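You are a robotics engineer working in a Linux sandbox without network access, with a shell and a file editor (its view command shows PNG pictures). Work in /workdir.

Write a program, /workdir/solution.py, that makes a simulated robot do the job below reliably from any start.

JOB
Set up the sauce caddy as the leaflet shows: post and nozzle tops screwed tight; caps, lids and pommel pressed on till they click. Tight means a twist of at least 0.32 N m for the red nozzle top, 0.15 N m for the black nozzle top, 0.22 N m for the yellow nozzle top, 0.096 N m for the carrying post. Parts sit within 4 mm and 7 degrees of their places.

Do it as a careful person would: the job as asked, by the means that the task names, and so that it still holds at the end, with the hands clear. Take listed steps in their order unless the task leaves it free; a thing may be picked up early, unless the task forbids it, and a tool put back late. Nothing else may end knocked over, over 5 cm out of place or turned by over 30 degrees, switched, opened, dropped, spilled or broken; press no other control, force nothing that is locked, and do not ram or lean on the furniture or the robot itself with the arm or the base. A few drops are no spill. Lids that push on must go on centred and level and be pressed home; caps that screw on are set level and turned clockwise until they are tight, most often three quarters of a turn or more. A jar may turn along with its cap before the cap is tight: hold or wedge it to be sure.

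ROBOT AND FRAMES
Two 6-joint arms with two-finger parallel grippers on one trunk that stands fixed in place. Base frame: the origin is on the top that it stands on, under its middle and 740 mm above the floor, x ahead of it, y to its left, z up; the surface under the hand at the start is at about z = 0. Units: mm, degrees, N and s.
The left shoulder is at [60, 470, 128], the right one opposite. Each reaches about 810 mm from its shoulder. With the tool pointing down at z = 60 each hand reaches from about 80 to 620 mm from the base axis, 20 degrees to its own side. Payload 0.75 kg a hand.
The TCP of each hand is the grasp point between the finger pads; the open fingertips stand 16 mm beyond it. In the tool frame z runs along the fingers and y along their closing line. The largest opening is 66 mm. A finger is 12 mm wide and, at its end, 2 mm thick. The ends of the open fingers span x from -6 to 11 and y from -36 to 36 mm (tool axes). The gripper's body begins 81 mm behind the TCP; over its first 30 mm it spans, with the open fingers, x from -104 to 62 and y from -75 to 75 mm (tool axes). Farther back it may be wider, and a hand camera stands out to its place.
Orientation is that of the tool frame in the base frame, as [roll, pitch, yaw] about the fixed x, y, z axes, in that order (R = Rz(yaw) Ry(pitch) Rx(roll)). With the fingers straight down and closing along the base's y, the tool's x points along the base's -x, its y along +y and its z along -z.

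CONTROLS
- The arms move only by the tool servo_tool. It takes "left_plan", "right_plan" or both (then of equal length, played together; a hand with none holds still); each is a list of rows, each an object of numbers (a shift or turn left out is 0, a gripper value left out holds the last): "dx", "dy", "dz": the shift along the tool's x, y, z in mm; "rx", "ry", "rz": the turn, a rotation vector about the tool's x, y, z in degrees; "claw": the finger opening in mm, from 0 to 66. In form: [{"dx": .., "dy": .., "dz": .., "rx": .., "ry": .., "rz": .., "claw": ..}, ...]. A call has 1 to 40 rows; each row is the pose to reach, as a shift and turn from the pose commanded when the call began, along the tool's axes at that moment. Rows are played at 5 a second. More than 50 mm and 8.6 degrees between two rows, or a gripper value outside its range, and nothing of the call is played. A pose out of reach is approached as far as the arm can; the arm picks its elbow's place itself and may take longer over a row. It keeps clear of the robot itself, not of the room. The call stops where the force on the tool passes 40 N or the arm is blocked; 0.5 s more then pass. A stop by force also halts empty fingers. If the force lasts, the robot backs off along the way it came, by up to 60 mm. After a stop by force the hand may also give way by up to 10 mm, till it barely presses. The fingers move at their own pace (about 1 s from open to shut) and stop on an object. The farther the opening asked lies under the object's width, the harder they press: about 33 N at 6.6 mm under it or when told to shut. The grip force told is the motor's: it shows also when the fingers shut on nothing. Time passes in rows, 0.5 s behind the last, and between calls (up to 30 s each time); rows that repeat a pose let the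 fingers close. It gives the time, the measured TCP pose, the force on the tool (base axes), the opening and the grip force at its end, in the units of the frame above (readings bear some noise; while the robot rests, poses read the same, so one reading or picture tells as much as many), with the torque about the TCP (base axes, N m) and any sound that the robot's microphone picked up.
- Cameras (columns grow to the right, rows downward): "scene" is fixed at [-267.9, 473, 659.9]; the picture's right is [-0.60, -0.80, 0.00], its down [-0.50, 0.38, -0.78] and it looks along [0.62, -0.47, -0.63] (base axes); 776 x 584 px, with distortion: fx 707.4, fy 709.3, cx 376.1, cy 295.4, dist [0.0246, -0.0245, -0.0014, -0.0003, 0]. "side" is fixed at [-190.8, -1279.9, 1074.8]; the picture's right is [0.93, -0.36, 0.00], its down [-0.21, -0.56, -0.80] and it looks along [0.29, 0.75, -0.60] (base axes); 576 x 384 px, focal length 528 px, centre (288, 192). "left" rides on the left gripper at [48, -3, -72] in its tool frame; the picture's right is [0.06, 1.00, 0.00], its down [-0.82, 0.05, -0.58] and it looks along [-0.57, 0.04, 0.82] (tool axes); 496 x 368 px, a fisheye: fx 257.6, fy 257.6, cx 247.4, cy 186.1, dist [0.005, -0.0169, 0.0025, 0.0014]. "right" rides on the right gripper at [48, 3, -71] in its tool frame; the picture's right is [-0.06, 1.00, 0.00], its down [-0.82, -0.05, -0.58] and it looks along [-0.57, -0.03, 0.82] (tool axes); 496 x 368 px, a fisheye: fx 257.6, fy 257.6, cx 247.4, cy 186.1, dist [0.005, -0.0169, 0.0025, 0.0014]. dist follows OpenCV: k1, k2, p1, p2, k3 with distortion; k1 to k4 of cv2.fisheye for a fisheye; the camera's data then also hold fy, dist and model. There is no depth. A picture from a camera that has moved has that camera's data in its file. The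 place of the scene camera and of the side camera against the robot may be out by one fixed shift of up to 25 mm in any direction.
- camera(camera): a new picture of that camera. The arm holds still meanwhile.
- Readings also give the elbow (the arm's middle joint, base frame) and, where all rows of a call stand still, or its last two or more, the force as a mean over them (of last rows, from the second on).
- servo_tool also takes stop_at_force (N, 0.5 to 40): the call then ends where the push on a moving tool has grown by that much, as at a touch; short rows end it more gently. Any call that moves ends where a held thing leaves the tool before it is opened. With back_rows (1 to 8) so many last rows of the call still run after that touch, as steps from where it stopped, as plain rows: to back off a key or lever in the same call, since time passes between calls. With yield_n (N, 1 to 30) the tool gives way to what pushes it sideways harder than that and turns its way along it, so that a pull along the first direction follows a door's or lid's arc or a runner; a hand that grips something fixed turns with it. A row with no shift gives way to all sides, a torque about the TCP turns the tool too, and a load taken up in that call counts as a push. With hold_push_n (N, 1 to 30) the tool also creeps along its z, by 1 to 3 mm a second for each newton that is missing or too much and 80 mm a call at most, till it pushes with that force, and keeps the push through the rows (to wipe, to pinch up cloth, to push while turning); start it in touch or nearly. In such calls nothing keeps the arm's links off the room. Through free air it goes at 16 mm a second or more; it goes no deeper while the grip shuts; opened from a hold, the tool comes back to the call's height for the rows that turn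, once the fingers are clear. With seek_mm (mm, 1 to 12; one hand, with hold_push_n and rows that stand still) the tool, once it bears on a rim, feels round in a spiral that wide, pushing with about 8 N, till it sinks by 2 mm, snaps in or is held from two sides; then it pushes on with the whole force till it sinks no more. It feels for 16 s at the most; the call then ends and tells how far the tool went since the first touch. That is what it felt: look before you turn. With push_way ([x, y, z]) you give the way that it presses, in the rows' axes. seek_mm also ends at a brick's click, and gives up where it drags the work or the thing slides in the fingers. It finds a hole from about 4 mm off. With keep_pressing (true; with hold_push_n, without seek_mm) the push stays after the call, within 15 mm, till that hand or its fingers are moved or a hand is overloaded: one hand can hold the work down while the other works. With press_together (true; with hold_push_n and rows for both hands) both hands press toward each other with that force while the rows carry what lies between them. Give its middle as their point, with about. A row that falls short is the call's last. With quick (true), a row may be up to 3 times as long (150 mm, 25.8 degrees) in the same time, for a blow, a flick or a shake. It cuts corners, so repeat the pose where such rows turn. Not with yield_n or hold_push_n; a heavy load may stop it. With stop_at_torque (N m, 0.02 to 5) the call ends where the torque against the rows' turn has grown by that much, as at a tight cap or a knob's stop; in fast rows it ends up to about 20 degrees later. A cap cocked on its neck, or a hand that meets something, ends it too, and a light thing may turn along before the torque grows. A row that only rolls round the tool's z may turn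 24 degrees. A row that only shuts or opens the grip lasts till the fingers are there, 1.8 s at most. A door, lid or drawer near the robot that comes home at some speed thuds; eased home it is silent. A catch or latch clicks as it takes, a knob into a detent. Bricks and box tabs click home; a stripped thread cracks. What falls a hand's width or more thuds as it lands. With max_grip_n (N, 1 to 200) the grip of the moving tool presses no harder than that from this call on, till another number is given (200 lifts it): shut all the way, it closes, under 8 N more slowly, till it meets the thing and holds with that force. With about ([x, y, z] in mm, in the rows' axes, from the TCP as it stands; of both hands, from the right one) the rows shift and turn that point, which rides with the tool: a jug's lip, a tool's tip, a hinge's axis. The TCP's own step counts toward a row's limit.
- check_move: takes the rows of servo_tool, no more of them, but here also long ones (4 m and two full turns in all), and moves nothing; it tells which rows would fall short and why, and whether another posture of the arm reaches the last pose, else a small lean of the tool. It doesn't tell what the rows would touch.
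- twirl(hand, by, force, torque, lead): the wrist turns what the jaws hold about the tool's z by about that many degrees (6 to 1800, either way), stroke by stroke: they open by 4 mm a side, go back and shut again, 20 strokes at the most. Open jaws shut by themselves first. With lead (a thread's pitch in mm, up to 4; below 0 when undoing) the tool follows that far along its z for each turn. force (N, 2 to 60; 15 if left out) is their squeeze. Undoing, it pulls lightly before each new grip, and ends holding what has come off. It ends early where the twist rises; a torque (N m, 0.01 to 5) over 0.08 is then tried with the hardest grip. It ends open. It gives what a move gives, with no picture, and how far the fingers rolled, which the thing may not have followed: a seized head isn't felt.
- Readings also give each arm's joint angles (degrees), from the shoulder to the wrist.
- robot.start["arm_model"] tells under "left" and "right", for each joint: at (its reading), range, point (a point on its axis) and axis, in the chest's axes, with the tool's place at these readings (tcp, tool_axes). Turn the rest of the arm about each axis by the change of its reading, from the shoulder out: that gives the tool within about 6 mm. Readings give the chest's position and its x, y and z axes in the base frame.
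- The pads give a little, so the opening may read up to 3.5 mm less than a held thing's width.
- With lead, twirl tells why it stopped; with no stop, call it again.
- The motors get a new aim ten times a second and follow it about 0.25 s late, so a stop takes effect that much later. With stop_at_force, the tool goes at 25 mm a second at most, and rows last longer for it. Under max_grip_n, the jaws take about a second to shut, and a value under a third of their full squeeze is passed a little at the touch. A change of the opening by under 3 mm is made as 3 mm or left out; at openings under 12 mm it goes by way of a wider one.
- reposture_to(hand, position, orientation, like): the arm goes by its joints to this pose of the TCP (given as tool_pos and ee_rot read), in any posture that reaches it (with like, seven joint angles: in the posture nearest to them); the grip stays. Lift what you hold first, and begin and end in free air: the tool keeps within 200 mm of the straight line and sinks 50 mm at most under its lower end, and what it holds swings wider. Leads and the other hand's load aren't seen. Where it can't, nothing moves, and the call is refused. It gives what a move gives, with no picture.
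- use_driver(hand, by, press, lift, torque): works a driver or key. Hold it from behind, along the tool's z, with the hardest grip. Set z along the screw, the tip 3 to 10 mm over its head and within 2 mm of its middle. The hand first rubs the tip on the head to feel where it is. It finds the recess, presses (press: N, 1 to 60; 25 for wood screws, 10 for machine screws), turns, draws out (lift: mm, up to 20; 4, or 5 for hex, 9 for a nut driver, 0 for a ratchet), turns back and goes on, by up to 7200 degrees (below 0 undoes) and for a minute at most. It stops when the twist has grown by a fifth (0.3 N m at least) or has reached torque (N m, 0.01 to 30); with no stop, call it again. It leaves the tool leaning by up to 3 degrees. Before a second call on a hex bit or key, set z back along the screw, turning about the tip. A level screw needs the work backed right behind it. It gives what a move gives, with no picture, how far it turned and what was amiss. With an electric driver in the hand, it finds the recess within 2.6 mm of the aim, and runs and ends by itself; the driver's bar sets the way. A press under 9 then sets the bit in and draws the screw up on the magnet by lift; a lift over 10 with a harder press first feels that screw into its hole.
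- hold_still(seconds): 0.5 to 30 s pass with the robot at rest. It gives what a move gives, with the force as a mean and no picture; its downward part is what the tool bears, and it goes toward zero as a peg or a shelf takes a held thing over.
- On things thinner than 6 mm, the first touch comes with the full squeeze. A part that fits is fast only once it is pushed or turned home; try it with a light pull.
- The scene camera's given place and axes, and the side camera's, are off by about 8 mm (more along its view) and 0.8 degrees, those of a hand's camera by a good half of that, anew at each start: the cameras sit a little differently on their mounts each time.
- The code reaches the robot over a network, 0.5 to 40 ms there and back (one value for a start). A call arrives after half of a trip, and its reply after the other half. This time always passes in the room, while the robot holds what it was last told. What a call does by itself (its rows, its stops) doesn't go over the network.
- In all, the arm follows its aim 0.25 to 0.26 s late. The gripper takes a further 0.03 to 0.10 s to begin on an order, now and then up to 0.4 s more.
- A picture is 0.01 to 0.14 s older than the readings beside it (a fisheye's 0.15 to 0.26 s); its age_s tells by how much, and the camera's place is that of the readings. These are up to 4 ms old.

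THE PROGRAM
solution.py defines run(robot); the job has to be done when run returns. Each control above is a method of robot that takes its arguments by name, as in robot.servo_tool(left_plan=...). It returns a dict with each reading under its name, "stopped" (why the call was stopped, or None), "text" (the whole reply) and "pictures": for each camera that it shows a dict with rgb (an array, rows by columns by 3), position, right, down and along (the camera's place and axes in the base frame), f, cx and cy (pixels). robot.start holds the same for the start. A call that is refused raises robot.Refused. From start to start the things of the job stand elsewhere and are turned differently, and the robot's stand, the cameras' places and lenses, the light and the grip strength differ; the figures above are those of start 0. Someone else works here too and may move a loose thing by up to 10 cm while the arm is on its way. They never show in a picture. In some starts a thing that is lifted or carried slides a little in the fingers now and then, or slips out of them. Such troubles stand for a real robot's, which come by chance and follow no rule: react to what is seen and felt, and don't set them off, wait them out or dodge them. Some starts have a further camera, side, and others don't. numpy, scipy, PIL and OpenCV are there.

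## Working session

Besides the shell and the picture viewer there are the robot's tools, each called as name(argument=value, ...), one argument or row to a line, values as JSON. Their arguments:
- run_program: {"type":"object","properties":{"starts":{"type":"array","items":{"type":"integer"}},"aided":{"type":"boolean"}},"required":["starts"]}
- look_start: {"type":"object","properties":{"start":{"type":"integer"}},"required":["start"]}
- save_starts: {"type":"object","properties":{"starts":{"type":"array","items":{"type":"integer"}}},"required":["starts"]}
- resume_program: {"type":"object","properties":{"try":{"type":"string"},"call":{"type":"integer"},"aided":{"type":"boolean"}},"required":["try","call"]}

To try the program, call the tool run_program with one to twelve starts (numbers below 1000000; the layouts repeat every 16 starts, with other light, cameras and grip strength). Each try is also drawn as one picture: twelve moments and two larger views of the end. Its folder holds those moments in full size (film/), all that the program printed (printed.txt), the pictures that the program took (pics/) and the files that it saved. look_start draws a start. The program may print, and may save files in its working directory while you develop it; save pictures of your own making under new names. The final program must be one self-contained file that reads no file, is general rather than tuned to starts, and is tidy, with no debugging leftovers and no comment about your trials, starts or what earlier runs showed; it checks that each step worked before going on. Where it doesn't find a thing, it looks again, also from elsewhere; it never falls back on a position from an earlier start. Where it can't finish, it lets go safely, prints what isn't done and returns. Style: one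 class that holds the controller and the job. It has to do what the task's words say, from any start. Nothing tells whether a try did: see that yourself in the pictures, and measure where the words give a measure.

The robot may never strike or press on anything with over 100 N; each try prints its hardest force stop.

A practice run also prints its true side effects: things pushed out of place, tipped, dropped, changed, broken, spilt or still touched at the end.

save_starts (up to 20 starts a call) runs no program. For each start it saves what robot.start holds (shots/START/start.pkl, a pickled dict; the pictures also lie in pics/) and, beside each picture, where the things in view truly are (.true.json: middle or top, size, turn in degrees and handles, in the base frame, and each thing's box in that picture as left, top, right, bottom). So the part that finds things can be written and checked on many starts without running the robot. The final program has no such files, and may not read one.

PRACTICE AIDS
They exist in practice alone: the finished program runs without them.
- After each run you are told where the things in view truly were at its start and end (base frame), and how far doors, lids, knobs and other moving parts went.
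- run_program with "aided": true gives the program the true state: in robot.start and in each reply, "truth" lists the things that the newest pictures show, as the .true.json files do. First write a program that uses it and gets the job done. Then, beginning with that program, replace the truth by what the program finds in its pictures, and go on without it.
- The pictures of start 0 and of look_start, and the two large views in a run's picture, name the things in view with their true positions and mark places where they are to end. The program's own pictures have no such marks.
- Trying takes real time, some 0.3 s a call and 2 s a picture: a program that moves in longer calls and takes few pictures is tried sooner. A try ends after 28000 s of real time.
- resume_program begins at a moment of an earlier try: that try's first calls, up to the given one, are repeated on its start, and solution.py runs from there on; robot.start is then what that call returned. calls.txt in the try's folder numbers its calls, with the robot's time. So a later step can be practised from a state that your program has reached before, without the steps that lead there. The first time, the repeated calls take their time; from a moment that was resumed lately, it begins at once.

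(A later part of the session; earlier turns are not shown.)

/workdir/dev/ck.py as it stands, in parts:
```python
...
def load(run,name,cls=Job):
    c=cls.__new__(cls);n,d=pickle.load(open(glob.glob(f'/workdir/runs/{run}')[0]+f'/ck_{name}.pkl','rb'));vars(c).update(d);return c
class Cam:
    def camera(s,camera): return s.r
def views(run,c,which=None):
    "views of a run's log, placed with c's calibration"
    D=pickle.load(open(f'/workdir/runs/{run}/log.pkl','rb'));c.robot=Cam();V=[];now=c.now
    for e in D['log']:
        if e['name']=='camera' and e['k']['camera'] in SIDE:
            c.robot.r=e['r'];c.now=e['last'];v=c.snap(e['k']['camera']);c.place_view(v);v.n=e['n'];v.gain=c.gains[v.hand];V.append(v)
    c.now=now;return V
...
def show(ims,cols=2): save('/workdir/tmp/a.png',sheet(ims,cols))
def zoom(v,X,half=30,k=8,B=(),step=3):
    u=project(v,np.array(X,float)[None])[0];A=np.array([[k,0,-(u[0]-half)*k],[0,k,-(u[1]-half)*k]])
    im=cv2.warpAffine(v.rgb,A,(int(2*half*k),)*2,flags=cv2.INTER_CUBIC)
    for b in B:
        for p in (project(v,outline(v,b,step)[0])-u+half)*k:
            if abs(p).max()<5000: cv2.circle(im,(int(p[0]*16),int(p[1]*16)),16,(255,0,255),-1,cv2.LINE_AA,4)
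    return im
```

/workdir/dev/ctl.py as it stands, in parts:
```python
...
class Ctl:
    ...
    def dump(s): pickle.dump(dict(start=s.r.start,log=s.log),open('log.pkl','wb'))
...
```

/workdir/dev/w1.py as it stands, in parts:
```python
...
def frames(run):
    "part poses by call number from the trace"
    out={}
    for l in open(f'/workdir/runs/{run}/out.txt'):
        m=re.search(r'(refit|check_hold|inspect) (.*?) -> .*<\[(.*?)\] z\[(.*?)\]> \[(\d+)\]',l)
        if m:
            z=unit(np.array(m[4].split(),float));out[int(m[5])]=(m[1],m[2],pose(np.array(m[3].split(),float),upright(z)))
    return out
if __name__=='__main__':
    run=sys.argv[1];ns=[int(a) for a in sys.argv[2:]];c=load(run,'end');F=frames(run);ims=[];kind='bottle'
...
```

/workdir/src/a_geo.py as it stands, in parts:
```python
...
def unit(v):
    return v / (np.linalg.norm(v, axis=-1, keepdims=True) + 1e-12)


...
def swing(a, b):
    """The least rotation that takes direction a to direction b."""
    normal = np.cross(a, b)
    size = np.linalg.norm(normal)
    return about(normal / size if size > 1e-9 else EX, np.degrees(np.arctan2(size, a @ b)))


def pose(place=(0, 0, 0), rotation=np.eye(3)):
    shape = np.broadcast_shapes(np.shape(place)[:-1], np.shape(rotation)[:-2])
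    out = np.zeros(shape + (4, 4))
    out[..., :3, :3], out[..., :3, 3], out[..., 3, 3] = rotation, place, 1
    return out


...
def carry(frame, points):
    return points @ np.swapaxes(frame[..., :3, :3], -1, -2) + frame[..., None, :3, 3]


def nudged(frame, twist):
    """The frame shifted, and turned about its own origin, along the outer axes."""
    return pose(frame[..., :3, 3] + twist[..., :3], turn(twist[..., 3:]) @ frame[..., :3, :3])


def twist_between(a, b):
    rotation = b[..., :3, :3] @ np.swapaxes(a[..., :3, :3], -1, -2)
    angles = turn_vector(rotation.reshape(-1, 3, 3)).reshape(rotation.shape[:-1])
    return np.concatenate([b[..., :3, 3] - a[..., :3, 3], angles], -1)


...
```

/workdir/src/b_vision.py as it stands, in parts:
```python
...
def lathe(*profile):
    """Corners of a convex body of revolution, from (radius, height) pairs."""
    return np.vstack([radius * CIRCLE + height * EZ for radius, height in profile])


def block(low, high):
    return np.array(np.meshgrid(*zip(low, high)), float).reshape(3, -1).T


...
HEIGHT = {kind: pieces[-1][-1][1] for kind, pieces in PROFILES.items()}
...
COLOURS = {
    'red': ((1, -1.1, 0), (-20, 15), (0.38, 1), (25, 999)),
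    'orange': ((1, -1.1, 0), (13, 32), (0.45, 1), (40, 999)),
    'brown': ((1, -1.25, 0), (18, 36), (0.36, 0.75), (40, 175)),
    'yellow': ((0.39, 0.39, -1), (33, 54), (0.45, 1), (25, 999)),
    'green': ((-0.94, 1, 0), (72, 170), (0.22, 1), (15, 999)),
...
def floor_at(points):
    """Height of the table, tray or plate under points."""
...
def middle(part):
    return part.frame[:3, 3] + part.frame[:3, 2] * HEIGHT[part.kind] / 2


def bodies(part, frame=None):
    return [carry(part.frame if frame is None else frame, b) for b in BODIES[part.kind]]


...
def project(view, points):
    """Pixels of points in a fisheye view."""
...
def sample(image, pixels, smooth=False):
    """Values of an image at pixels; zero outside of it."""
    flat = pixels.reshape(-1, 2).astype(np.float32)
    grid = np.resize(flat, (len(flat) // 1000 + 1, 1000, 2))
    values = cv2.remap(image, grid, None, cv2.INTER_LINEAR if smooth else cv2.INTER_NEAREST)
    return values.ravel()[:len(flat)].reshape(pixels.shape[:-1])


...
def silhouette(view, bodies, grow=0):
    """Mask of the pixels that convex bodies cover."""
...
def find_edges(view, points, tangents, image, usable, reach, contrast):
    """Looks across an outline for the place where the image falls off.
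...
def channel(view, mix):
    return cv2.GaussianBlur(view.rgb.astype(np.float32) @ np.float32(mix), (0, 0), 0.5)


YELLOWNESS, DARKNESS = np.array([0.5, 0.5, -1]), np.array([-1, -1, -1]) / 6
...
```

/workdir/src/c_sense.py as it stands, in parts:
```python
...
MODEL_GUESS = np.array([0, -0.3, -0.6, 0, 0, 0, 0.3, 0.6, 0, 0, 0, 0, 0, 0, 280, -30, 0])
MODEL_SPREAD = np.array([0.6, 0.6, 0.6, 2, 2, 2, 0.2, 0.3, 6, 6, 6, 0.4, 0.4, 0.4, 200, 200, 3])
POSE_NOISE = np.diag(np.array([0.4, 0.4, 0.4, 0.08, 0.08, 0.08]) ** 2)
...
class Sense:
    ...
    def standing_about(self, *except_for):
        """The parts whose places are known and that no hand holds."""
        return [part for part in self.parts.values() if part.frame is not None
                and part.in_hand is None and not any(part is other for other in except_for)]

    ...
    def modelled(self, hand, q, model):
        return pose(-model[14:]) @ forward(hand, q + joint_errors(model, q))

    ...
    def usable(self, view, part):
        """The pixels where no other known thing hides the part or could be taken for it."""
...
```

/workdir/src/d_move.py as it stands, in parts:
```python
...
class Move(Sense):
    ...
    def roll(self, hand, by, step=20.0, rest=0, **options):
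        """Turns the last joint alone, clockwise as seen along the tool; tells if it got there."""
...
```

run_program(
  starts=[0,2,3,5,7,9,11,12],
  aided=true,
)

```text
start 0: the program ran to its end; ended at 155 s after 111 calls; force stops 0; side effects: none; picture: runs/025_start0/film.png
truly, at the start (base frame, mm): red squeeze bottle middle [328.0, 292.0, 66.0], turned -123.0 degrees; black squeeze bottle middle [392.0, 144.0, 66.0], turned 97.0 degrees; yellow squeeze bottle middle [133.0, 331.0, 57.0], turned -159.0 degrees; green relish pot middle [407.0, -275.0, 31.0], turned -90.0 degrees; relish spoon middle [427.0, 60.0, 60.0], turned -90.0 degrees; orange relish pot middle [212.0, -292.0, 31.0], turned -44.0 degrees; relish spoon middle [427.0, 10.0, 60.0], turned -90.0 degrees; blue relish pot middle [341.0, -260.0, 31.0], turned -5.0 degrees; relish spoon middle [427.0, -40.0, 60.0], turned -90.0 degrees; red nozzle top middle [407.0, 218.0, 31.0], turned -90.0 degrees; red tip cap middle [154.0, 141.0, 7.0], turned 59.0 degrees; black nozzle top middle [205.0, 224.0, 31.0], turned 33.0 degrees; black tip cap middle [398.0, 368.0, 7.0], turned -128.0 degrees; yellow nozzle top middle [317.0, 218.0, 31.0], turned -90.0 degrees; yellow tip cap middle [362.0, 375.0, 7.0], turned 38.0 degrees; green pot lid middle [219.0, -373.0, 15.0], turned -177.0 degrees
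truly, at the end (base frame, mm): red squeeze bottle middle [328.0, 292.0, 66.0], turned -123.0 degrees; black squeeze bottle middle [392.0, 144.0, 66.0], turned 97.0 degrees; yellow squeeze bottle middle [133.0, 331.0, 57.0], turned -159.0 degrees; green relish pot middle [407.0, -275.0, 31.0], turned -90.0 degrees; relish spoon middle [427.0, 60.0, 60.0], turned -90.0 degrees; orange relish pot middle [212.0, -292.0, 31.0], turned -44.0 degrees; relish spoon middle [427.0, 10.0, 60.0], turned -90.0 degrees; blue relish pot middle [341.0, -260.0, 31.0], turned -5.0 degrees; relish spoon middle [427.0, -40.0, 60.0], turned -90.0 degrees; red nozzle top middle [407.0, 218.0, 31.0], turned -90.0 degrees; red tip cap middle [154.0, 141.0, 7.0], turned 59.0 degrees; black nozzle top middle [205.0, 224.0, 31.0], turned 33.0 degrees; black tip cap middle [398.0, 368.0, 7.0], turned -128.0 degrees; yellow nozzle top middle [317.0, 218.0, 31.0], turned -90.0 degrees; yellow tip cap middle [362.0, 375.0, 7.0], turned 38.0 degrees; green pot lid middle [219.0, -373.0, 15.0], turned -177.0 degrees

start 2: the program ran to its end; ended at 164 s after 112 calls; force stops 0; side effects: none; picture: runs/025_start2/film.png
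truly, at the start (base frame, mm): red squeeze bottle middle [317.0, 295.0, 66.0], turned -90.0 degrees; black squeeze bottle middle [407.0, 295.0, 66.0], turned -90.0 degrees; yellow squeeze bottle middle [227.0, 295.0, 66.0], turned -90.0 degrees; green relish pot middle [407.0, -275.0, 31.0], turned -90.0 degrees; relish spoon middle [427.0, 60.0, 60.0], turned -90.0 degrees; orange relish pot middle [206.0, -275.0, 31.0], turned -29.0 degrees; relish spoon middle [427.0, 10.0, 60.0], turned -90.0 degrees; blue relish pot middle [307.0, -279.0, 31.0], turned 85.0 degrees; relish spoon middle [427.0, -40.0, 60.0], turned -90.0 degrees; red nozzle top middle [471.0, 391.0, 22.0], turned -168.0 degrees; red tip cap middle [135.0, 124.0, 7.0], turned -67.0 degrees; black nozzle top middle [17.0, 196.0, 22.0], turned 119.0 degrees; black tip cap middle [337.0, 237.0, 16.0], turned -51.0 degrees; yellow nozzle top middle [391.0, 146.0, 31.0], turned -31.0 degrees; yellow tip cap middle [355.0, 365.0, 7.0], turned 19.0 degrees; green pot lid middle [269.0, -470.0, 6.0], turned -6.0 degrees
truly, at the end (base frame, mm): red squeeze bottle middle [317.0, 295.0, 66.0], turned -90.0 degrees; black squeeze bottle middle [407.0, 295.0, 66.0], turned -90.0 degrees; yellow squeeze bottle middle [227.0, 295.0, 66.0], turned -90.0 degrees; green relish pot middle [407.0, -275.0, 31.0], turned -90.0 degrees; relish spoon middle [427.0, 60.0, 60.0], turned -90.0 degrees; orange relish pot middle [206.0, -275.0, 31.0], turned -29.0 degrees; relish spoon middle [427.0, 10.0, 60.0], turned -90.0 degrees; blue relish pot middle [307.0, -279.0, 31.0], turned 85.0 degrees; relish spoon middle [427.0, -40.0, 60.0], turned -90.0 degrees; red nozzle top middle [471.0, 391.0, 22.0], turned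 -168.0 degrees; red tip cap middle [135.0, 124.0, 7.0], turned -67.0 degrees; black nozzle top middle [17.0, 196.0, 22.0], turned 119.0 degrees; black tip cap middle [279.0, 201.0, 16.0], turned 88.0 degrees; yellow nozzle top middle [391.0, 146.0, 31.0], turned -31.0 degrees; yellow tip cap middle [355.0, 365.0, 7.0], turned 19.0 degrees; green pot lid middle [269.0, -470.0, 6.0], turned -6.0 degrees

start 3: the program ran to its end; ended at 135 s after 105 calls; force stops 0; side effects: none; picture: runs/025_start3/film.png
truly, at the start (base frame, mm): red squeeze bottle middle [338.0, 280.0, 66.0], turned -161.0 degrees; black squeeze bottle middle [411.0, 390.0, 57.0], turned 178.0 degrees; yellow squeeze bottle middle [171.0, 373.0, 57.0], turned 17.0 degrees; green relish pot middle [438.0, -296.0, 31.0], turned -137.0 degrees; relish spoon middle [427.0, 60.0, 60.0], turned -90.0 degrees; orange relish pot middle [230.0, -250.0, 31.0], turned -111.0 degrees; relish spoon middle [427.0, 10.0, 60.0], turned -90.0 degrees; blue relish pot middle [304.0, -305.0, 31.0], turned 79.0 degrees; relish spoon middle [427.0, -40.0, 60.0], turned -90.0 degrees; red nozzle top middle [407.0, 218.0, 31.0], turned -90.0 degrees; red tip cap middle [199.0, 141.0, 16.0], turned -91.0 degrees; black nozzle top middle [132.0, 224.0, 22.0], turned 100.0 degrees; black tip cap middle [419.0, 109.0, 16.0], turned -55.0 degrees; yellow nozzle top middle [349.0, 384.0, 22.0], turned -96.0 degrees; yellow tip cap middle [400.0, -21.0, 16.0], turned 20.0 degrees; green pot lid middle [212.0, -388.0, 15.0], turned -62.0 degrees
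truly, at the end (base frame, mm): red squeeze bottle middle [338.0, 280.0, 66.0], turned -161.0 degrees; black squeeze bottle middle [411.0, 390.0, 57.0], turned 178.0 degrees; yellow squeeze bottle middle [171.0, 373.0, 57.0], turned 17.0 degrees; green relish pot middle [438.0, -296.0, 31.0], turned -137.0 degrees; relish spoon middle [427.0, 60.0, 60.0], turned -90.0 degrees; orange relish pot middle [230.0, -250.0, 31.0], turned -111.0 degrees; relish spoon middle [427.0, 10.0, 60.0], turned -90.0 degrees; blue relish pot middle [304.0, -305.0, 31.0], turned 79.0 degrees; relish spoon middle [427.0, -40.0, 60.0], turned -90.0 degrees; red nozzle top middle [407.0, 218.0, 31.0], turned -90.0 degrees; red tip cap middle [199.0, 141.0, 16.0], turned -91.0 degrees; black nozzle top middle [132.0, 224.0, 22.0], turned 100.0 degrees; black tip cap middle [419.0, 109.0, 16.0], turned -55.0 degrees; yellow nozzle top middle [349.0, 384.0, 22.0], turned -96.0 degrees; yellow tip cap middle [400.0, -21.0, 16.0], turned 20.0 degrees; green pot lid middle [212.0, -388.0, 15.0], turned -62.0 degrees

start 5: the program ran to its end; ended at 142 s after 100 calls; force stops 0; side effects: none; picture: runs/025_start5/film.png
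truly, at the start (base frame, mm): red squeeze bottle middle [466.0, 82.0, 66.0], turned 5.0 degrees; black squeeze bottle middle [437.0, 213.0, 66.0], turned 178.0 degrees; yellow squeeze bottle middle [148.0, 287.0, 57.0], turned 16.0 degrees; green relish pot middle [457.0, -325.0, 31.0], turned -90.0 degrees; relish spoon middle [477.0, 10.0, 60.0], turned -90.0 degrees; orange relish pot middle [277.0, -325.0, 31.0], turned -90.0 degrees; relish spoon middle [477.0, -40.0, 60.0], turned -90.0 degrees; blue relish pot middle [367.0, -325.0, 31.0], turned -90.0 degrees; relish spoon middle [477.0, -90.0, 60.0], turned -90.0 degrees; red nozzle top middle [422.0, 148.0, 31.0], turned -90.0 degrees; red tip cap middle [207.0, 126.0, 7.0], turned 1.0 degrees; black nozzle top middle [277.0, 168.0, 31.0], turned -90.0 degrees; black tip cap middle [373.0, 327.0, 7.0], turned -118.0 degrees; yellow nozzle top middle [367.0, 168.0, 31.0], turned -90.0 degrees; yellow tip cap middle [489.0, 145.0, 16.0], turned 84.0 degrees; green pot lid middle [277.0, -425.0, 15.0], turned -90.0 degrees
truly, at the end (base frame, mm): red squeeze bottle middle [466.0, 82.0, 66.0], turned 5.0 degrees; black squeeze bottle middle [437.0, 213.0, 66.0], turned 178.0 degrees; yellow squeeze bottle middle [148.0, 287.0, 57.0], turned 16.0 degrees; green relish pot middle [457.0, -325.0, 31.0], turned -90.0 degrees; relish spoon middle [477.0, 10.0, 60.0], turned -90.0 degrees; orange relish pot middle [277.0, -325.0, 31.0], turned -90.0 degrees; relish spoon middle [477.0, -40.0, 60.0], turned -90.0 degrees; blue relish pot middle [367.0, -325.0, 31.0], turned -90.0 degrees; relish spoon middle [477.0, -90.0, 60.0], turned -90.0 degrees; red nozzle top middle [422.0, 148.0, 31.0], turned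 -90.0 degrees; red tip cap middle [207.0, 126.0, 7.0], turned 1.0 degrees; black nozzle top middle [277.0, 168.0, 31.0], turned -90.0 degrees; black tip cap middle [373.0, 327.0, 7.0], turned -118.0 degrees; yellow nozzle top middle [367.0, 168.0, 31.0], turned -90.0 degrees; yellow tip cap middle [489.0, 145.0, 16.0], turned 84.0 degrees; green pot lid middle [277.0, -425.0, 15.0], turned -90.0 degrees

start 7: the program ran to its end; ended at 164 s after 105 calls; force stops 0; side effects: none; picture: runs/025_start7/film.png
truly, at the start (base frame, mm): red squeeze bottle middle [291.0, 338.0, 66.0], turned -91.0 degrees; black squeeze bottle middle [425.0, 443.0, 57.0], turned -120.0 degrees; yellow squeeze bottle middle [78.0, 249.0, 57.0], turned 150.0 degrees; green relish pot middle [357.0, -225.0, 31.0], turned -90.0 degrees; relish spoon middle [377.0, 110.0, 60.0], turned -90.0 degrees; orange relish pot middle [164.0, -204.0, 31.0], turned -143.0 degrees; relish spoon middle [377.0, 60.0, 60.0], turned -90.0 degrees; blue relish pot middle [267.0, -225.0, 31.0], turned -90.0 degrees; relish spoon middle [377.0, 10.0, 60.0], turned -90.0 degrees; red nozzle top middle [330.0, 221.0, 31.0], turned 174.0 degrees; red tip cap middle [115.0, 153.0, 9.0], turned -133.0 degrees; black nozzle top middle [182.0, 422.0, 22.0], turned -93.0 degrees; black tip cap middle [290.0, 289.0, 16.0], turned 125.0 degrees; yellow nozzle top middle [364.0, 327.0, 31.0], turned -114.0 degrees; yellow tip cap middle [404.0, 375.0, 16.0], turned 152.0 degrees; green pot lid middle [-36.0, -303.0, 6.0], turned -173.0 degrees
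truly, at the end (base frame, mm): red squeeze bottle middle [291.0, 338.0, 66.0], turned -91.0 degrees; black squeeze bottle middle [425.0, 443.0, 57.0], turned -120.0 degrees; yellow squeeze bottle middle [78.0, 249.0, 57.0], turned 150.0 degrees; green relish pot middle [357.0, -225.0, 31.0], turned -90.0 degrees; relish spoon middle [377.0, 110.0, 60.0], turned -90.0 degrees; orange relish pot middle [164.0, -204.0, 31.0], turned -143.0 degrees; relish spoon middle [377.0, 60.0, 60.0], turned -90.0 degrees; blue relish pot middle [267.0, -225.0, 31.0], turned -90.0 degrees; relish spoon middle [377.0, 10.0, 60.0], turned -90.0 degrees; red nozzle top middle [330.0, 221.0, 31.0], turned 174.0 degrees; red tip cap middle [115.0, 153.0, 9.0], turned -133.0 degrees; black nozzle top middle [182.0, 422.0, 22.0], turned -93.0 degrees; black tip cap middle [290.0, 289.0, 16.0], turned 125.0 degrees; yellow nozzle top middle [364.0, 327.0, 31.0], turned -114.0 degrees; yellow tip cap middle [404.0, 375.0, 16.0], turned 152.0 degrees; green pot lid middle [-36.0, -303.0, 6.0], turned -173.0 degrees

start 9: the program ran to its end; ended at 163 s after 112 calls; force stops 0; side effects: none; picture: runs/025_start9/film.png
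truly, at the start (base frame, mm): red squeeze bottle middle [408.0, 342.0, 66.0], turned 178.0 degrees; black squeeze bottle middle [434.0, 445.0, 57.0], turned -15.0 degrees; yellow squeeze bottle middle [89.0, 269.0, 57.0], turned 154.0 degrees; green relish pot middle [407.0, -225.0, 31.0], turned -90.0 degrees; relish spoon middle [427.0, 110.0, 60.0], turned -90.0 degrees; orange relish pot middle [227.0, -225.0, 31.0], turned -90.0 degrees; relish spoon middle [427.0, 60.0, 60.0], turned -90.0 degrees; blue relish pot middle [323.0, -244.0, 31.0], turned 83.0 degrees; relish spoon middle [427.0, 10.0, 60.0], turned -90.0 degrees; red nozzle top middle [401.0, 205.0, 31.0], turned -17.0 degrees; red tip cap middle [146.0, 223.0, 7.0], turned -85.0 degrees; black nozzle top middle [224.0, 286.0, 31.0], turned -91.0 degrees; black tip cap middle [323.0, 411.0, 7.0], turned -5.0 degrees; yellow nozzle top middle [329.0, 221.0, 31.0], turned -97.0 degrees; yellow tip cap middle [453.0, 178.0, 16.0], turned 174.0 degrees; green pot lid middle [225.0, -313.0, 15.0], turned 52.0 degrees
truly, at the end (base frame, mm): red squeeze bottle middle [408.0, 342.0, 66.0], turned 178.0 degrees; black squeeze bottle middle [434.0, 445.0, 57.0], turned -15.0 degrees; yellow squeeze bottle middle [89.0, 269.0, 57.0], turned 154.0 degrees; green relish pot middle [407.0, -225.0, 31.0], turned -90.0 degrees; relish spoon middle [427.0, 110.0, 60.0], turned -90.0 degrees; orange relish pot middle [227.0, -225.0, 31.0], turned -90.0 degrees; relish spoon middle [427.0, 60.0, 60.0], turned -90.0 degrees; blue relish pot middle [323.0, -244.0, 31.0], turned 83.0 degrees; relish spoon middle [427.0, 10.0, 60.0], turned -90.0 degrees; red nozzle top middle [401.0, 205.0, 31.0], turned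 -17.0 degrees; red tip cap middle [146.0, 223.0, 7.0], turned -85.0 degrees; black nozzle top middle [224.0, 286.0, 31.0], turned -91.0 degrees; black tip cap middle [323.0, 411.0, 7.0], turned -5.0 degrees; yellow nozzle top middle [329.0, 221.0, 31.0], turned -97.0 degrees; yellow tip cap middle [453.0, 178.0, 16.0], turned 174.0 degrees; green pot lid middle [225.0, -313.0, 15.0], turned 52.0 degrees

start 11: the program ran to its end; ended at 147 s after 107 calls; force stops 0; side effects: none; picture: runs/025_start11/film.png
truly, at the start (base frame, mm): red squeeze bottle middle [368.0, 385.0, 66.0], turned -143.0 degrees; black squeeze bottle middle [471.0, 478.0, 57.0], turned 119.0 degrees; yellow squeeze bottle middle [100.0, 318.0, 57.0], turned 86.0 degrees; green relish pot middle [412.0, -148.0, 31.0], turned -79.0 degrees; relish spoon middle [427.0, 160.0, 60.0], turned -90.0 degrees; orange relish pot middle [227.0, -175.0, 31.0], turned -90.0 degrees; relish spoon middle [427.0, 110.0, 60.0], turned -90.0 degrees; blue relish pot middle [317.0, -175.0, 31.0], turned -90.0 degrees; relish spoon middle [427.0, 60.0, 60.0], turned -90.0 degrees; red nozzle top middle [407.0, 318.0, 31.0], turned -90.0 degrees; red tip cap middle [206.0, 271.0, 16.0], turned 56.0 degrees; black nozzle top middle [256.0, 393.0, 31.0], turned -68.0 degrees; black tip cap middle [433.0, 379.0, 16.0], turned -70.0 degrees; yellow nozzle top middle [317.0, 318.0, 31.0], turned -90.0 degrees; yellow tip cap middle [333.0, 249.0, 16.0], turned -164.0 degrees; green pot lid middle [45.0, -314.0, 6.0], turned -86.0 degrees
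truly, at the end (base frame, mm): red squeeze bottle middle [368.0, 385.0, 66.0], turned -143.0 degrees; black squeeze bottle middle [471.0, 478.0, 57.0], turned 119.0 degrees; yellow squeeze bottle middle [100.0, 318.0, 57.0], turned 86.0 degrees; green relish pot middle [412.0, -148.0, 31.0], turned -79.0 degrees; relish spoon middle [427.0, 160.0, 60.0], turned -90.0 degrees; orange relish pot middle [227.0, -175.0, 31.0], turned -90.0 degrees; relish spoon middle [427.0, 110.0, 60.0], turned -90.0 degrees; blue relish pot middle [317.0, -175.0, 31.0], turned -90.0 degrees; relish spoon middle [427.0, 60.0, 60.0], turned -90.0 degrees; red nozzle top middle [407.0, 318.0, 31.0], turned -90.0 degrees; red tip cap middle [206.0, 271.0, 16.0], turned 56.0 degrees; black nozzle top middle [256.0, 393.0, 31.0], turned -68.0 degrees; black tip cap middle [433.0, 379.0, 16.0], turned -70.0 degrees; yellow nozzle top middle [317.0, 318.0, 31.0], turned -90.0 degrees; yellow tip cap middle [333.0, 249.0, 16.0], turned -164.0 degrees; green pot lid middle [45.0, -314.0, 6.0], turned -86.0 degrees

start 12: the program ran to its end; ended at 162 s after 111 calls; force stops 0; side effects: none; picture: runs/025_start12/film.png
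truly, at the start (base frame, mm): red squeeze bottle middle [520.0, 445.0, 57.0], turned -170.0 degrees; black squeeze bottle middle [436.0, 441.0, 57.0], turned 146.0 degrees; yellow squeeze bottle middle [165.0, 248.0, 57.0], turned -111.0 degrees; green relish pot middle [457.0, -225.0, 31.0], turned -90.0 degrees; relish spoon middle [477.0, 110.0, 60.0], turned -90.0 degrees; orange relish pot middle [277.0, -225.0, 31.0], turned -90.0 degrees; relish spoon middle [477.0, 60.0, 60.0], turned -90.0 degrees; blue relish pot middle [367.0, -225.0, 31.0], turned -90.0 degrees; relish spoon middle [477.0, 10.0, 60.0], turned -90.0 degrees; red nozzle top middle [371.0, 324.0, 31.0], turned 96.0 degrees; red tip cap middle [203.0, 192.0, 7.0], turned 80.0 degrees; black nozzle top middle [167.0, 357.0, 22.0], turned -174.0 degrees; black tip cap middle [410.0, 190.0, 16.0], turned 5.0 degrees; yellow nozzle top middle [390.0, 264.0, 31.0], turned -3.0 degrees; yellow tip cap middle [365.0, 424.0, 7.0], turned 75.0 degrees; green pot lid middle [122.0, -330.0, 6.0], turned 32.0 degrees
truly, at the end (base frame, mm): red squeeze bottle middle [520.0, 445.0, 57.0], turned -170.0 degrees; black squeeze bottle middle [436.0, 441.0, 57.0], turned 146.0 degrees; yellow squeeze bottle middle [165.0, 248.0, 57.0], turned -111.0 degrees; green relish pot middle [457.0, -225.0, 31.0], turned -90.0 degrees; relish spoon middle [477.0, 110.0, 60.0], turned -90.0 degrees; orange relish pot middle [277.0, -225.0, 31.0], turned -90.0 degrees; relish spoon middle [477.0, 60.0, 60.0], turned -90.0 degrees; blue relish pot middle [367.0, -225.0, 31.0], turned -90.0 degrees; relish spoon middle [477.0, 10.0, 60.0], turned -90.0 degrees; red nozzle top middle [371.0, 324.0, 31.0], turned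 96.0 degrees; red tip cap middle [203.0, 192.0, 7.0], turned 80.0 degrees; black nozzle top middle [167.0, 357.0, 22.0], turned -174.0 degrees; black tip cap middle [410.0, 190.0, 16.0], turned 5.0 degrees; yellow nozzle top middle [390.0, 264.0, 31.0], turned -3.0 degrees; yellow tip cap middle [365.0, 424.0, 7.0], turned 75.0 degrees; green pot lid middle [122.0, -330.0, 6.0], turned 32.0 degrees
```

```bash
cd /workdir/dev; grep -h -v "hover\|grip\|MARK" ../runs/025_start*/out.txt | cut -c1-150 | grep -v "^[0-9]* (" | head -40; cat > w3.py <<'E'
from ck import *
import re,sys
def labelled(run):
    c=load(run,'end');V={v.n:v for v in views(run,c)};L=[]
    for l in open(f'/workdir/runs/{run}/out.txt'):
        m=re.match(r'(\d+) (\w+ \w+) (hover|grip)',l)
        if m: L.append((V[int(m[1])],c.parts[m[2]],m[3]))
    return c,V,L
if __name__=='__main__':
    ims=[]
    for st in (0,2,3,5,7,9,11,12):
        c,V,L=labelled(f'025_start{st}')
        for v,p,w in L:
            if p.kind==sys.argv[1]:
                im=zoom(v,middle(p),int(sys.argv[2]),120/int(sys.argv[2]));cv2.putText(im,f'{st}:{v.n}',(3,15),0,.5,(0,0,255),1);ims.append(im)
    show(ims,8)
E
python w3.py cap 40
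```

```text
[277. -55.   0.] 3
skip brown pommel
[277.  45.   0.] 3
skip black cap
skip black cap
skip brown pommel
[327.  -5.   0.] 3
skip red cap
skip brown pommel
[277. -55.   0.] 3
skip yellow cap
[277. -55.   0.] 3
skip yellow nozzle
skip yellow cap
skip yellow cap
   [86 servo_tool] right hand out of reach, approached as far as the arm can: row 3 (row 3: the arm would meet the robot's body; short by 10.0 mm and 
[ 327. -105.    0.] 3
skip red nozzle
skip black cap
skip black cap
skip yellow cap
skip yellow cap
[227.  -5.   0.] 3
skip black nozzle
skip black cap
skip yellow cap
   [88 servo_tool] right hand out of reach, approached as far as the arm can: row 3 (row 3: the arm would meet the robot's body; short by 8.0 mm and 0
skip brown pommel
[277.  -5.   0.] 3
skip yellow cap
```

View /workdir/tmp/a.png

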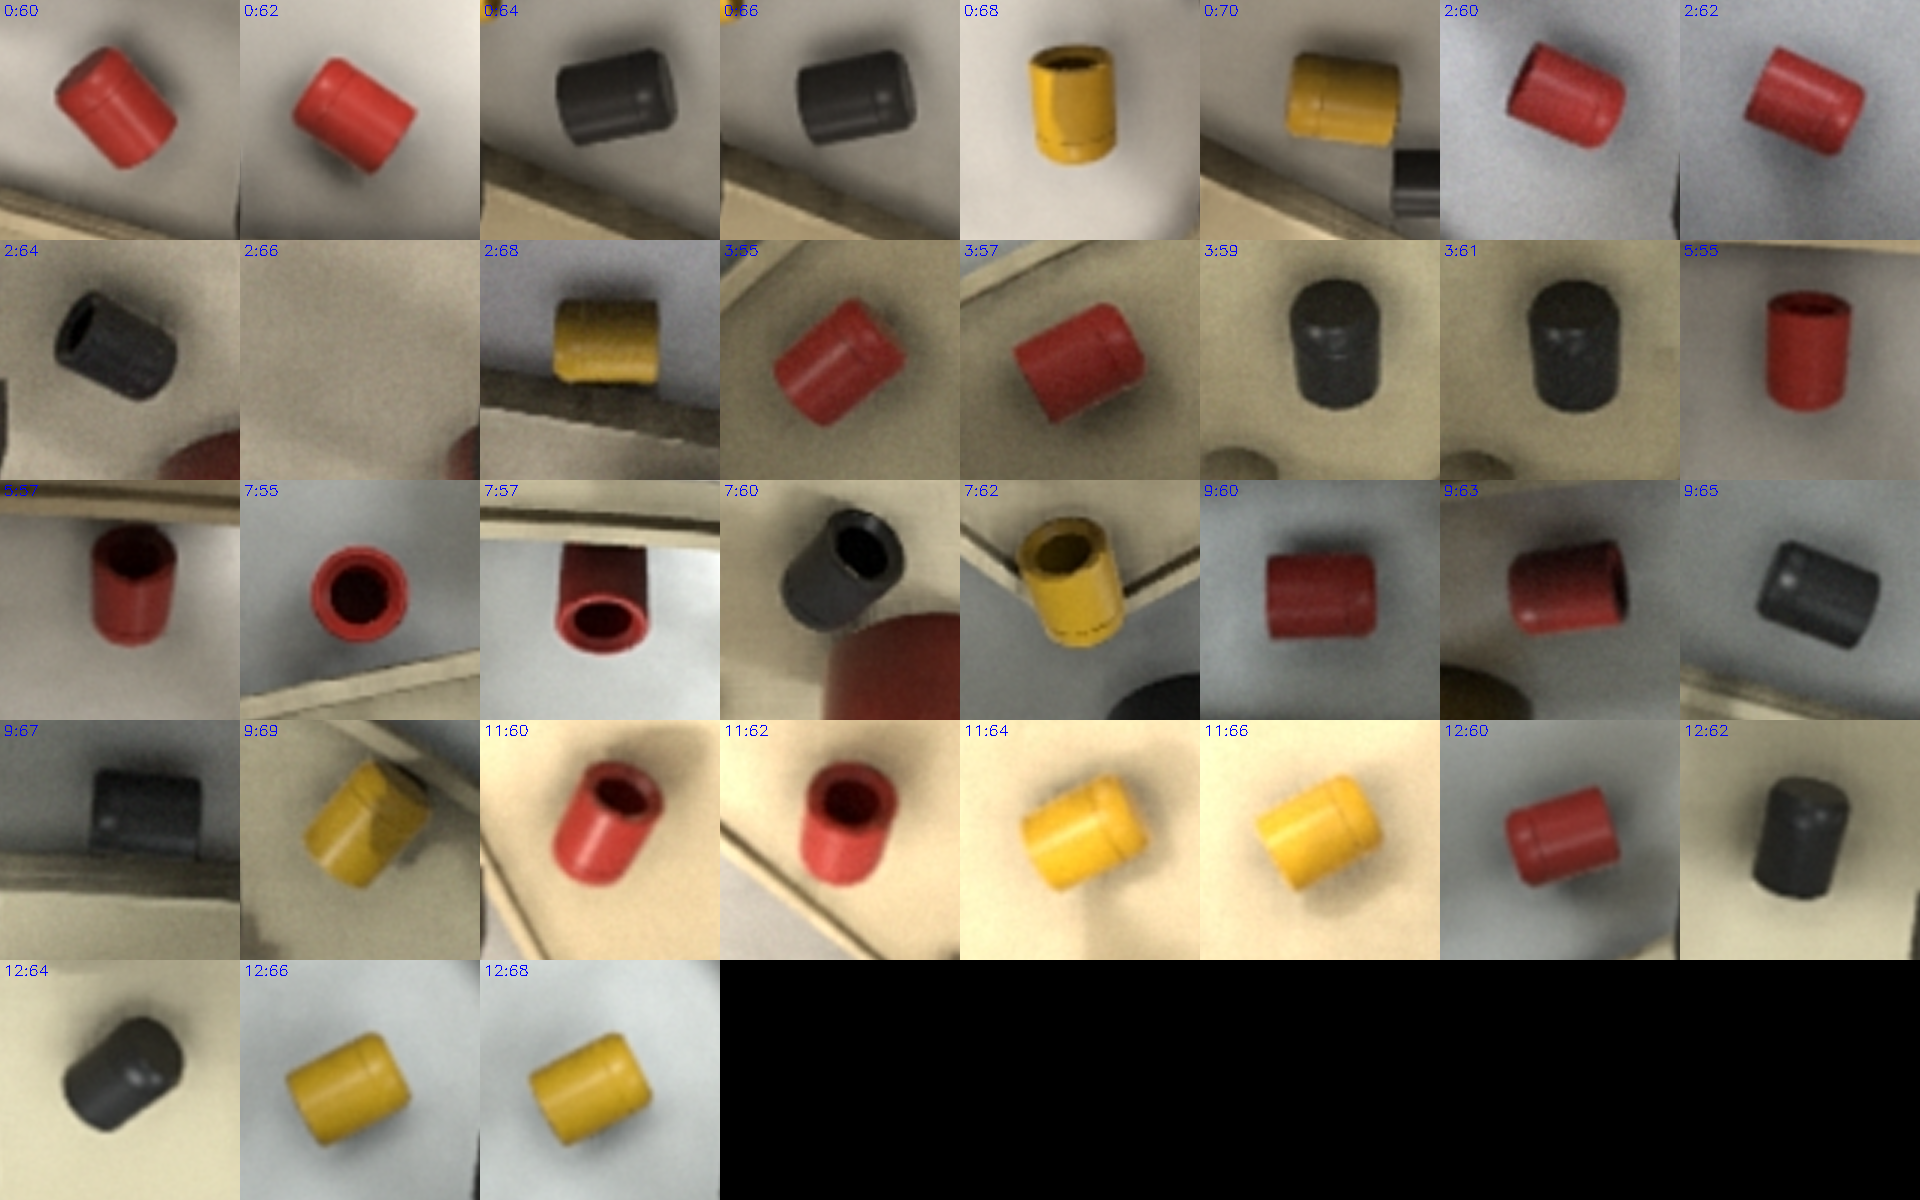

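```bash
cd /workdir/dev
cat > ba2.py <<'E'
from w3 import *
import json
from c_sense import MODEL_GUESS,MODEL_SPREAD,POSE_NOISE
G={};SP={}
def par(n,v,s): G[n]=float(v);SP[n]=(float(v),s);return n
for n,v in zip('tx0 tx1 ty0 ty1 tzt tzb tin px0 px1 py0 py1 pz'.split(),(-99.9,190.1,-386.2,394.6,10.6,0,0,-84.4,84.5,-146.8,156.1,14.5)): par(n,v,2)
PRO={'bottle':[[(23,0),(24,3),(24,86),(16,98)],[(16,98),(16,114)]],'nozzle':[[(20,0),(20,14),(19,15)],[(7.5,15),(4.3,28)],[(4,28),(3.3,42),(2,44)]],'pot':[[(24,0),(24.7,44)]],
 'lid':[[(28.5,0),(28.5,10.5),(27,12)]],'pommel':[[(13,0),(13,14)],[(13,14),(19,19),(19,26),(15,30),(10,32)]],'cap':[[(7,0),(7,16),(5.5,18)]]}
for k,P in PRO.items():
    for i,p in enumerate(P):
        for j,(r,h) in enumerate(p): par(f'{k}{i}{j}r',r,1.5);par(f'{k}{i}{j}h',h,.05 if h==0 else .25 if h==HEIGHT[k] and k!='pommel' else 2)
def corners(name,G):
    if name=='tray': return np.vstack([block((G['tx0'],G['ty0'],G['tzt']),(G['tx1'],G['ty1'],G['tzt'])),block((G['tx0']+G['tin'],G['ty0']+G['tin'],G['tzb']),(G['tx1']-G['tin'],G['ty1']-G['tin'],G['tzb']))])
    if name=='plate': return block((G['px0'],G['py0'],G['pz']),(G['px1'],G['py1'],G['pz']))
    k,i=name;return lathe(*[(G[f'{k}{i}{j}r'],G[f'{k}{i}{j}h']) for j in range(len(PRO[k][i]))])
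names=list(G);D={}
for nm in ['tray','plate']+[(k,i) for k in PRO for i in range(len(PRO[k]))]:
    d=np.stack([corners(nm,{**G,n:G[n]+1})-corners(nm,G) for n in names],-1);act=np.where(abs(d).sum((0,1))>0)[0];D[nm]=(act,d[...,act])
def outl(view,C,step):
    rays=unit(C-view.camera[:3,3]);below=(rays[:,2]<-.02).all();fr=swing(EZ,unit(np.array([1e-3,0,-1])) if below else unit(rays.mean(0)));lo=rays@fr
    if lo[:,2].min()<.015: return None
    f=cv2.convexHull((1000*lo[:,:2]/lo[:,2:]).astype(np.float32),returnPoints=False)[:,0];s=np.roll(f,-1);L=np.linalg.norm(rays[f]-rays[s],axis=1)*view.focus[0];E=np.cumsum(L);al=np.arange(step/2,E[-1],step);sd=np.searchsorted(E,al)
    a,b=f[sd],s[sd];sh=1-(E[sd]-al)/L[sd];n,fa=(np.linalg.norm(C[e]-view.camera[:3,3],axis=1) for e in(a,b));sh=sh*n/(sh*n+(1-sh)*fa);return a,b,sh
RUNS=[];N=len(names)
for st in (0,2,3,5,7,9,11,12):
    c,V,L=labelled(f'025_start{st}');V=list(V.values());T=json.load(open(f'/workdir/shots/{st}/pics/000_scene.true.json'))['things'];O=np.array([*STUD[st],0.])
    for p in c.parts.values(): p.true=None
    for t in T:
        w=t['name'].split();k={'squeeze':'bottle','relish':'pot','nozzle':'nozzle','pot':'lid'}.get(w[1])
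        if k: p=c.parts[w[0]+' '+k];p.true=np.array([*t['centre'][:2],t['foot_top_z'][0]])-O;p.frame=pose(p.true)
    for p in c.parts.values():
        if p.kind in PRO and p.kind!='cap' and p.frame is not None: p.i=N;N+=2;p.frame[2,3]=floor_at(p.frame[:3,3])
    for a in c.arms.values(): a.i=N;N+=17
    for v in V:
        v.i=N;N+=6;v.near=[]
        for p in c.parts.values():
            if hasattr(p,'i') and np.linalg.norm(middle(p)-v.camera[:3,3])<(420 if v.n<30 else 240) and unit(middle(p)-v.camera[:3,3])@v.camera[:3,2]>.55: v.near.append((p,c.usable(v,p)))
        v.tr=v.free&(1-silhouette(v,[b for p in c.standing_about() for b in bodies(p)],3))
    RUNS.append((c,V))
print(N)
for it,reach in enumerate((6,5,4,3,3)):
    H=np.zeros((N,N));g=np.zeros(N);res={}
    def add(idx,J,r,W):
        idx=np.array(idx);JW=J.T@W if W.ndim==2 else J.T*W;H[np.ix_(idx,idx)]+=JW@J;g[idx]+=JW@r
    for k,n in enumerate(names): add([k],np.ones((1,1)),np.array([SP[n][0]-G[n]]),np.array([SP[n][1]**-2.]))
    CO={nm:corners(nm,G) for nm in D};kin=[]
    for c,V in RUNS:
        for p in c.parts.values():
            if hasattr(p,'i'): add([p.i,p.i+1],np.eye(2),np.zeros(2) if p.true is None else (p.true-p.frame[:3,3])[:2],np.ones(2)*(.01 if p.true is None else 1/.3**2))
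        for h,a in c.arms.items():
            add(range(a.i,a.i+17),np.eye(17),MODEL_GUESS-a.model,MODEL_SPREAD**-2.)
            add(range(a.i+8,a.i+14),np.eye(6),twist_between(nudged(a.mount,a.model[8:14]),a.fingers[0]),a.fingers[1])
        for v in V:
            a=c.arms[v.hand];f=lambda m:c.modelled(v.hand,v.q,m)@nudged(a.mount,m[8:14]);e=twist_between(v.camera,f(a.model));kin.append(e)
            J=np.stack([twist_between(v.camera,f(a.model+.01*d))-e for d in np.eye(17)],-1)/.01
            add([*range(a.i,a.i+17),*range(v.i,v.i+6)],np.hstack([J,-np.eye(6)]),-e,1/np.diag(POSE_NOISE))
            Y=channel(v,YELLOWNESS);jobs=[('tray',None,Y,v.tr,7),('plate',None,-Y,v.tr,7)]
            for p,us in v.near:
                im=channel(v,COLOURS[p.colour][0]*v.gain);B=[carry(p.frame,CO[p.kind,i]) for i in range(len(PRO[p.kind]))]
                jobs+=[((p.kind,i),p,im,us&(1-silhouette(v,B[:i]+B[i+1:],0)) if False else us,9) for i in range(len(B))]
            for nm,p,im,us,con in jobs:
                C=CO[nm] if p is None else carry(p.frame,CO[nm]);o=outl(v,C,4.)
                if o is None: continue
                i,j,sh=o;P=C[i]+(C[j]-C[i])*sh[:,None];keep=np.ones(len(P),bool)
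                if p is not None: keep=sample(silhouette(v,[carry(p.frame,CO[p.kind,k]) for k in range(len(PRO[p.kind])) if k!=nm[1]]),project(v,P))==0
                i,j,sh,P=i[keep],j[keep],sh[keep],P[keep]
                Q,off,S=find_edges(v,P,unit(C[j]-C[i]),im,us,reach,con)
                if not len(Q): continue
                m=np.array([np.argmin(abs(P-q).sum(1)) for q in Q]);act,d=D[nm];dP=d[i[m]]*(1-sh[m])[:,None,None]+d[j[m]]*sh[m][:,None,None]
                J=[np.einsum('ni,nig->ng',S,dP),-S,-np.radians(np.cross(Q-v.camera[:3,3],S))];idx=[*act,*range(v.i,v.i+6)]
                if p is not None: J.append(S[:,:2]);idx+=[p.i,p.i+1]
                add(idx,np.hstack(J),off,1/(1+(off/(reach/5))**2)**2/1.0**2);res.setdefault(nm if p is None else nm[0]+' '+p.colour,[]).append(off)
    x=np.linalg.solve(H,g)
    for k,n in enumerate(names): G[n]+=x[k]
    for c,V in RUNS:
        for p in c.parts.values():
            if hasattr(p,'i'): p.frame[:2,3]+=x[p.i:p.i+2]
        for a in c.arms.values(): a.model=a.model+x[a.i:a.i+17]
        for v in V: v.camera=nudged(v.camera,x[v.i:v.i+6])
    print(it,'kin',np.std(kin,0).round(2).tolist(),{k:(round(float(np.median(np.concatenate(r))),2),round(float(np.median(abs(np.concatenate(r)))),2)) for k,r in res.items()} if it==4 else '',flush=True)
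print({n:round(float(G[n]),1) for n in names[:12]})
for k in PRO: print(k,[[(round(float(G[f'{k}{i}{j}r']),1),round(float(G[f'{k}{i}{j}h']),1)) for j in range(len(p))] for i,p in enumerate(PRO[k])])
print('model mean',np.mean([a.model for c,V in RUNS for a in c.arms.values()],0).round(2).tolist(),'sd',np.std([a.model for c,V in RUNS for a in c.arms.values()],0).round(2).tolist())
print('obj err',np.std([(p.true-p.frame[:3,3])[:2] for c,V in RUNS for p in c.parts.values() if p.true is not None],0))
for c,V in RUNS:
    c.robot=None
    for v in V: v.near=v.tr=None;v.masks={}
pickle.dump(RUNS,open('/workdir/tmp/ba2.pkl','wb'))
E
time python ba2.py
```

```text
2716
0 kin [0.0, 0.0, 0.0, 0.0, 0.0, 0.0] 
1 kin [0.2, 0.19, 0.22, 0.04, 0.04, 0.04] 
2 kin [0.24, 0.24, 0.28, 0.05, 0.05, 0.05] 
3 kin [0.25, 0.25, 0.3, 0.05, 0.05, 0.05] 
4 kin [0.24, 0.24, 0.29, 0.05, 0.05, 0.05] {'tray': (0.0, 0.13), 'plate': (0.03, 0.21), 'bottle red': (-0.01, 0.19), 'bottle yellow': (-0.03, 0.17), 'bottle black': (-0.07, 0.23), 'nozzle black': (-0.0, 0.16), 'nozzle yellow': (-0.04, 0.18), 'nozzle red': (-0.06, 0.18), 'pot orange': (0.05, 0.22), 'pot blue': (-0.0, 0.24), 'pot green': (0.02, 0.24), 'lid green': (-0.19, 0.29), 'lid orange': (0.06, 0.16), 'lid blue': (-0.05, 0.19), 'pommel brown': (-0.01, 0.17)}
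{'tx0': -99.9, 'tx1': 190.0, 'ty0': -385.1, 'ty1': 394.7, 'tzt': 11.6, 'tzb': 3.0, 'tin': 0.4, 'px0': -84.7, 'px1': 84.7, 'py0': -146.6, 'py1': 156.7, 'pz': 14.0}
bottle [[(21.9, 0.0), (23.7, 1.4), (23.8, 90.0), (16.4, 98.6)], [(15.8, 98.0), (15.8, 114.1)]]
nozzle [[(19.5, 0.0), (19.9, 14.7), (18.1, 16.1)], [(7.9, 15.2), (3.8, 27.7)], [(3.8, 28.6), (3.8, 40.5), (2.4, 43.8)]]
pot [[(24.5, 0.1), (24.9, 44.1)]]
lid [[(28.1, -0.1), (28.5, 10.6), (26.6, 11.9)]]
pommel [[(12.8, -0.0), (12.8, 14.0)], [(13.0, 14.0), (18.7, 18.3), (18.9, 27.7), (13.3, 32.7), (10.0, 32.0)]]
cap [[(7.0, 0.0), (7.0, 16.0), (5.5, 18.0)]]
model mean [0.15, -0.04, -0.12, -0.52, -0.24, -0.66, 0.06, 0.06, 0.85, 0.77, -1.23, -0.03, -0.09, -0.02, 284.58, -29.35, 0.62] sd [0.77, 0.18, 0.32, 2.4, 1.45, 2.6, 0.08, 0.15, 4.27, 2.62, 4.61, 0.23, 0.39, 0.28, 28.72, 42.87, 0.86]
obj err [0.2 0.1]
real	0m34.616s
user	0m33.576s
sys	0m1.223s
```

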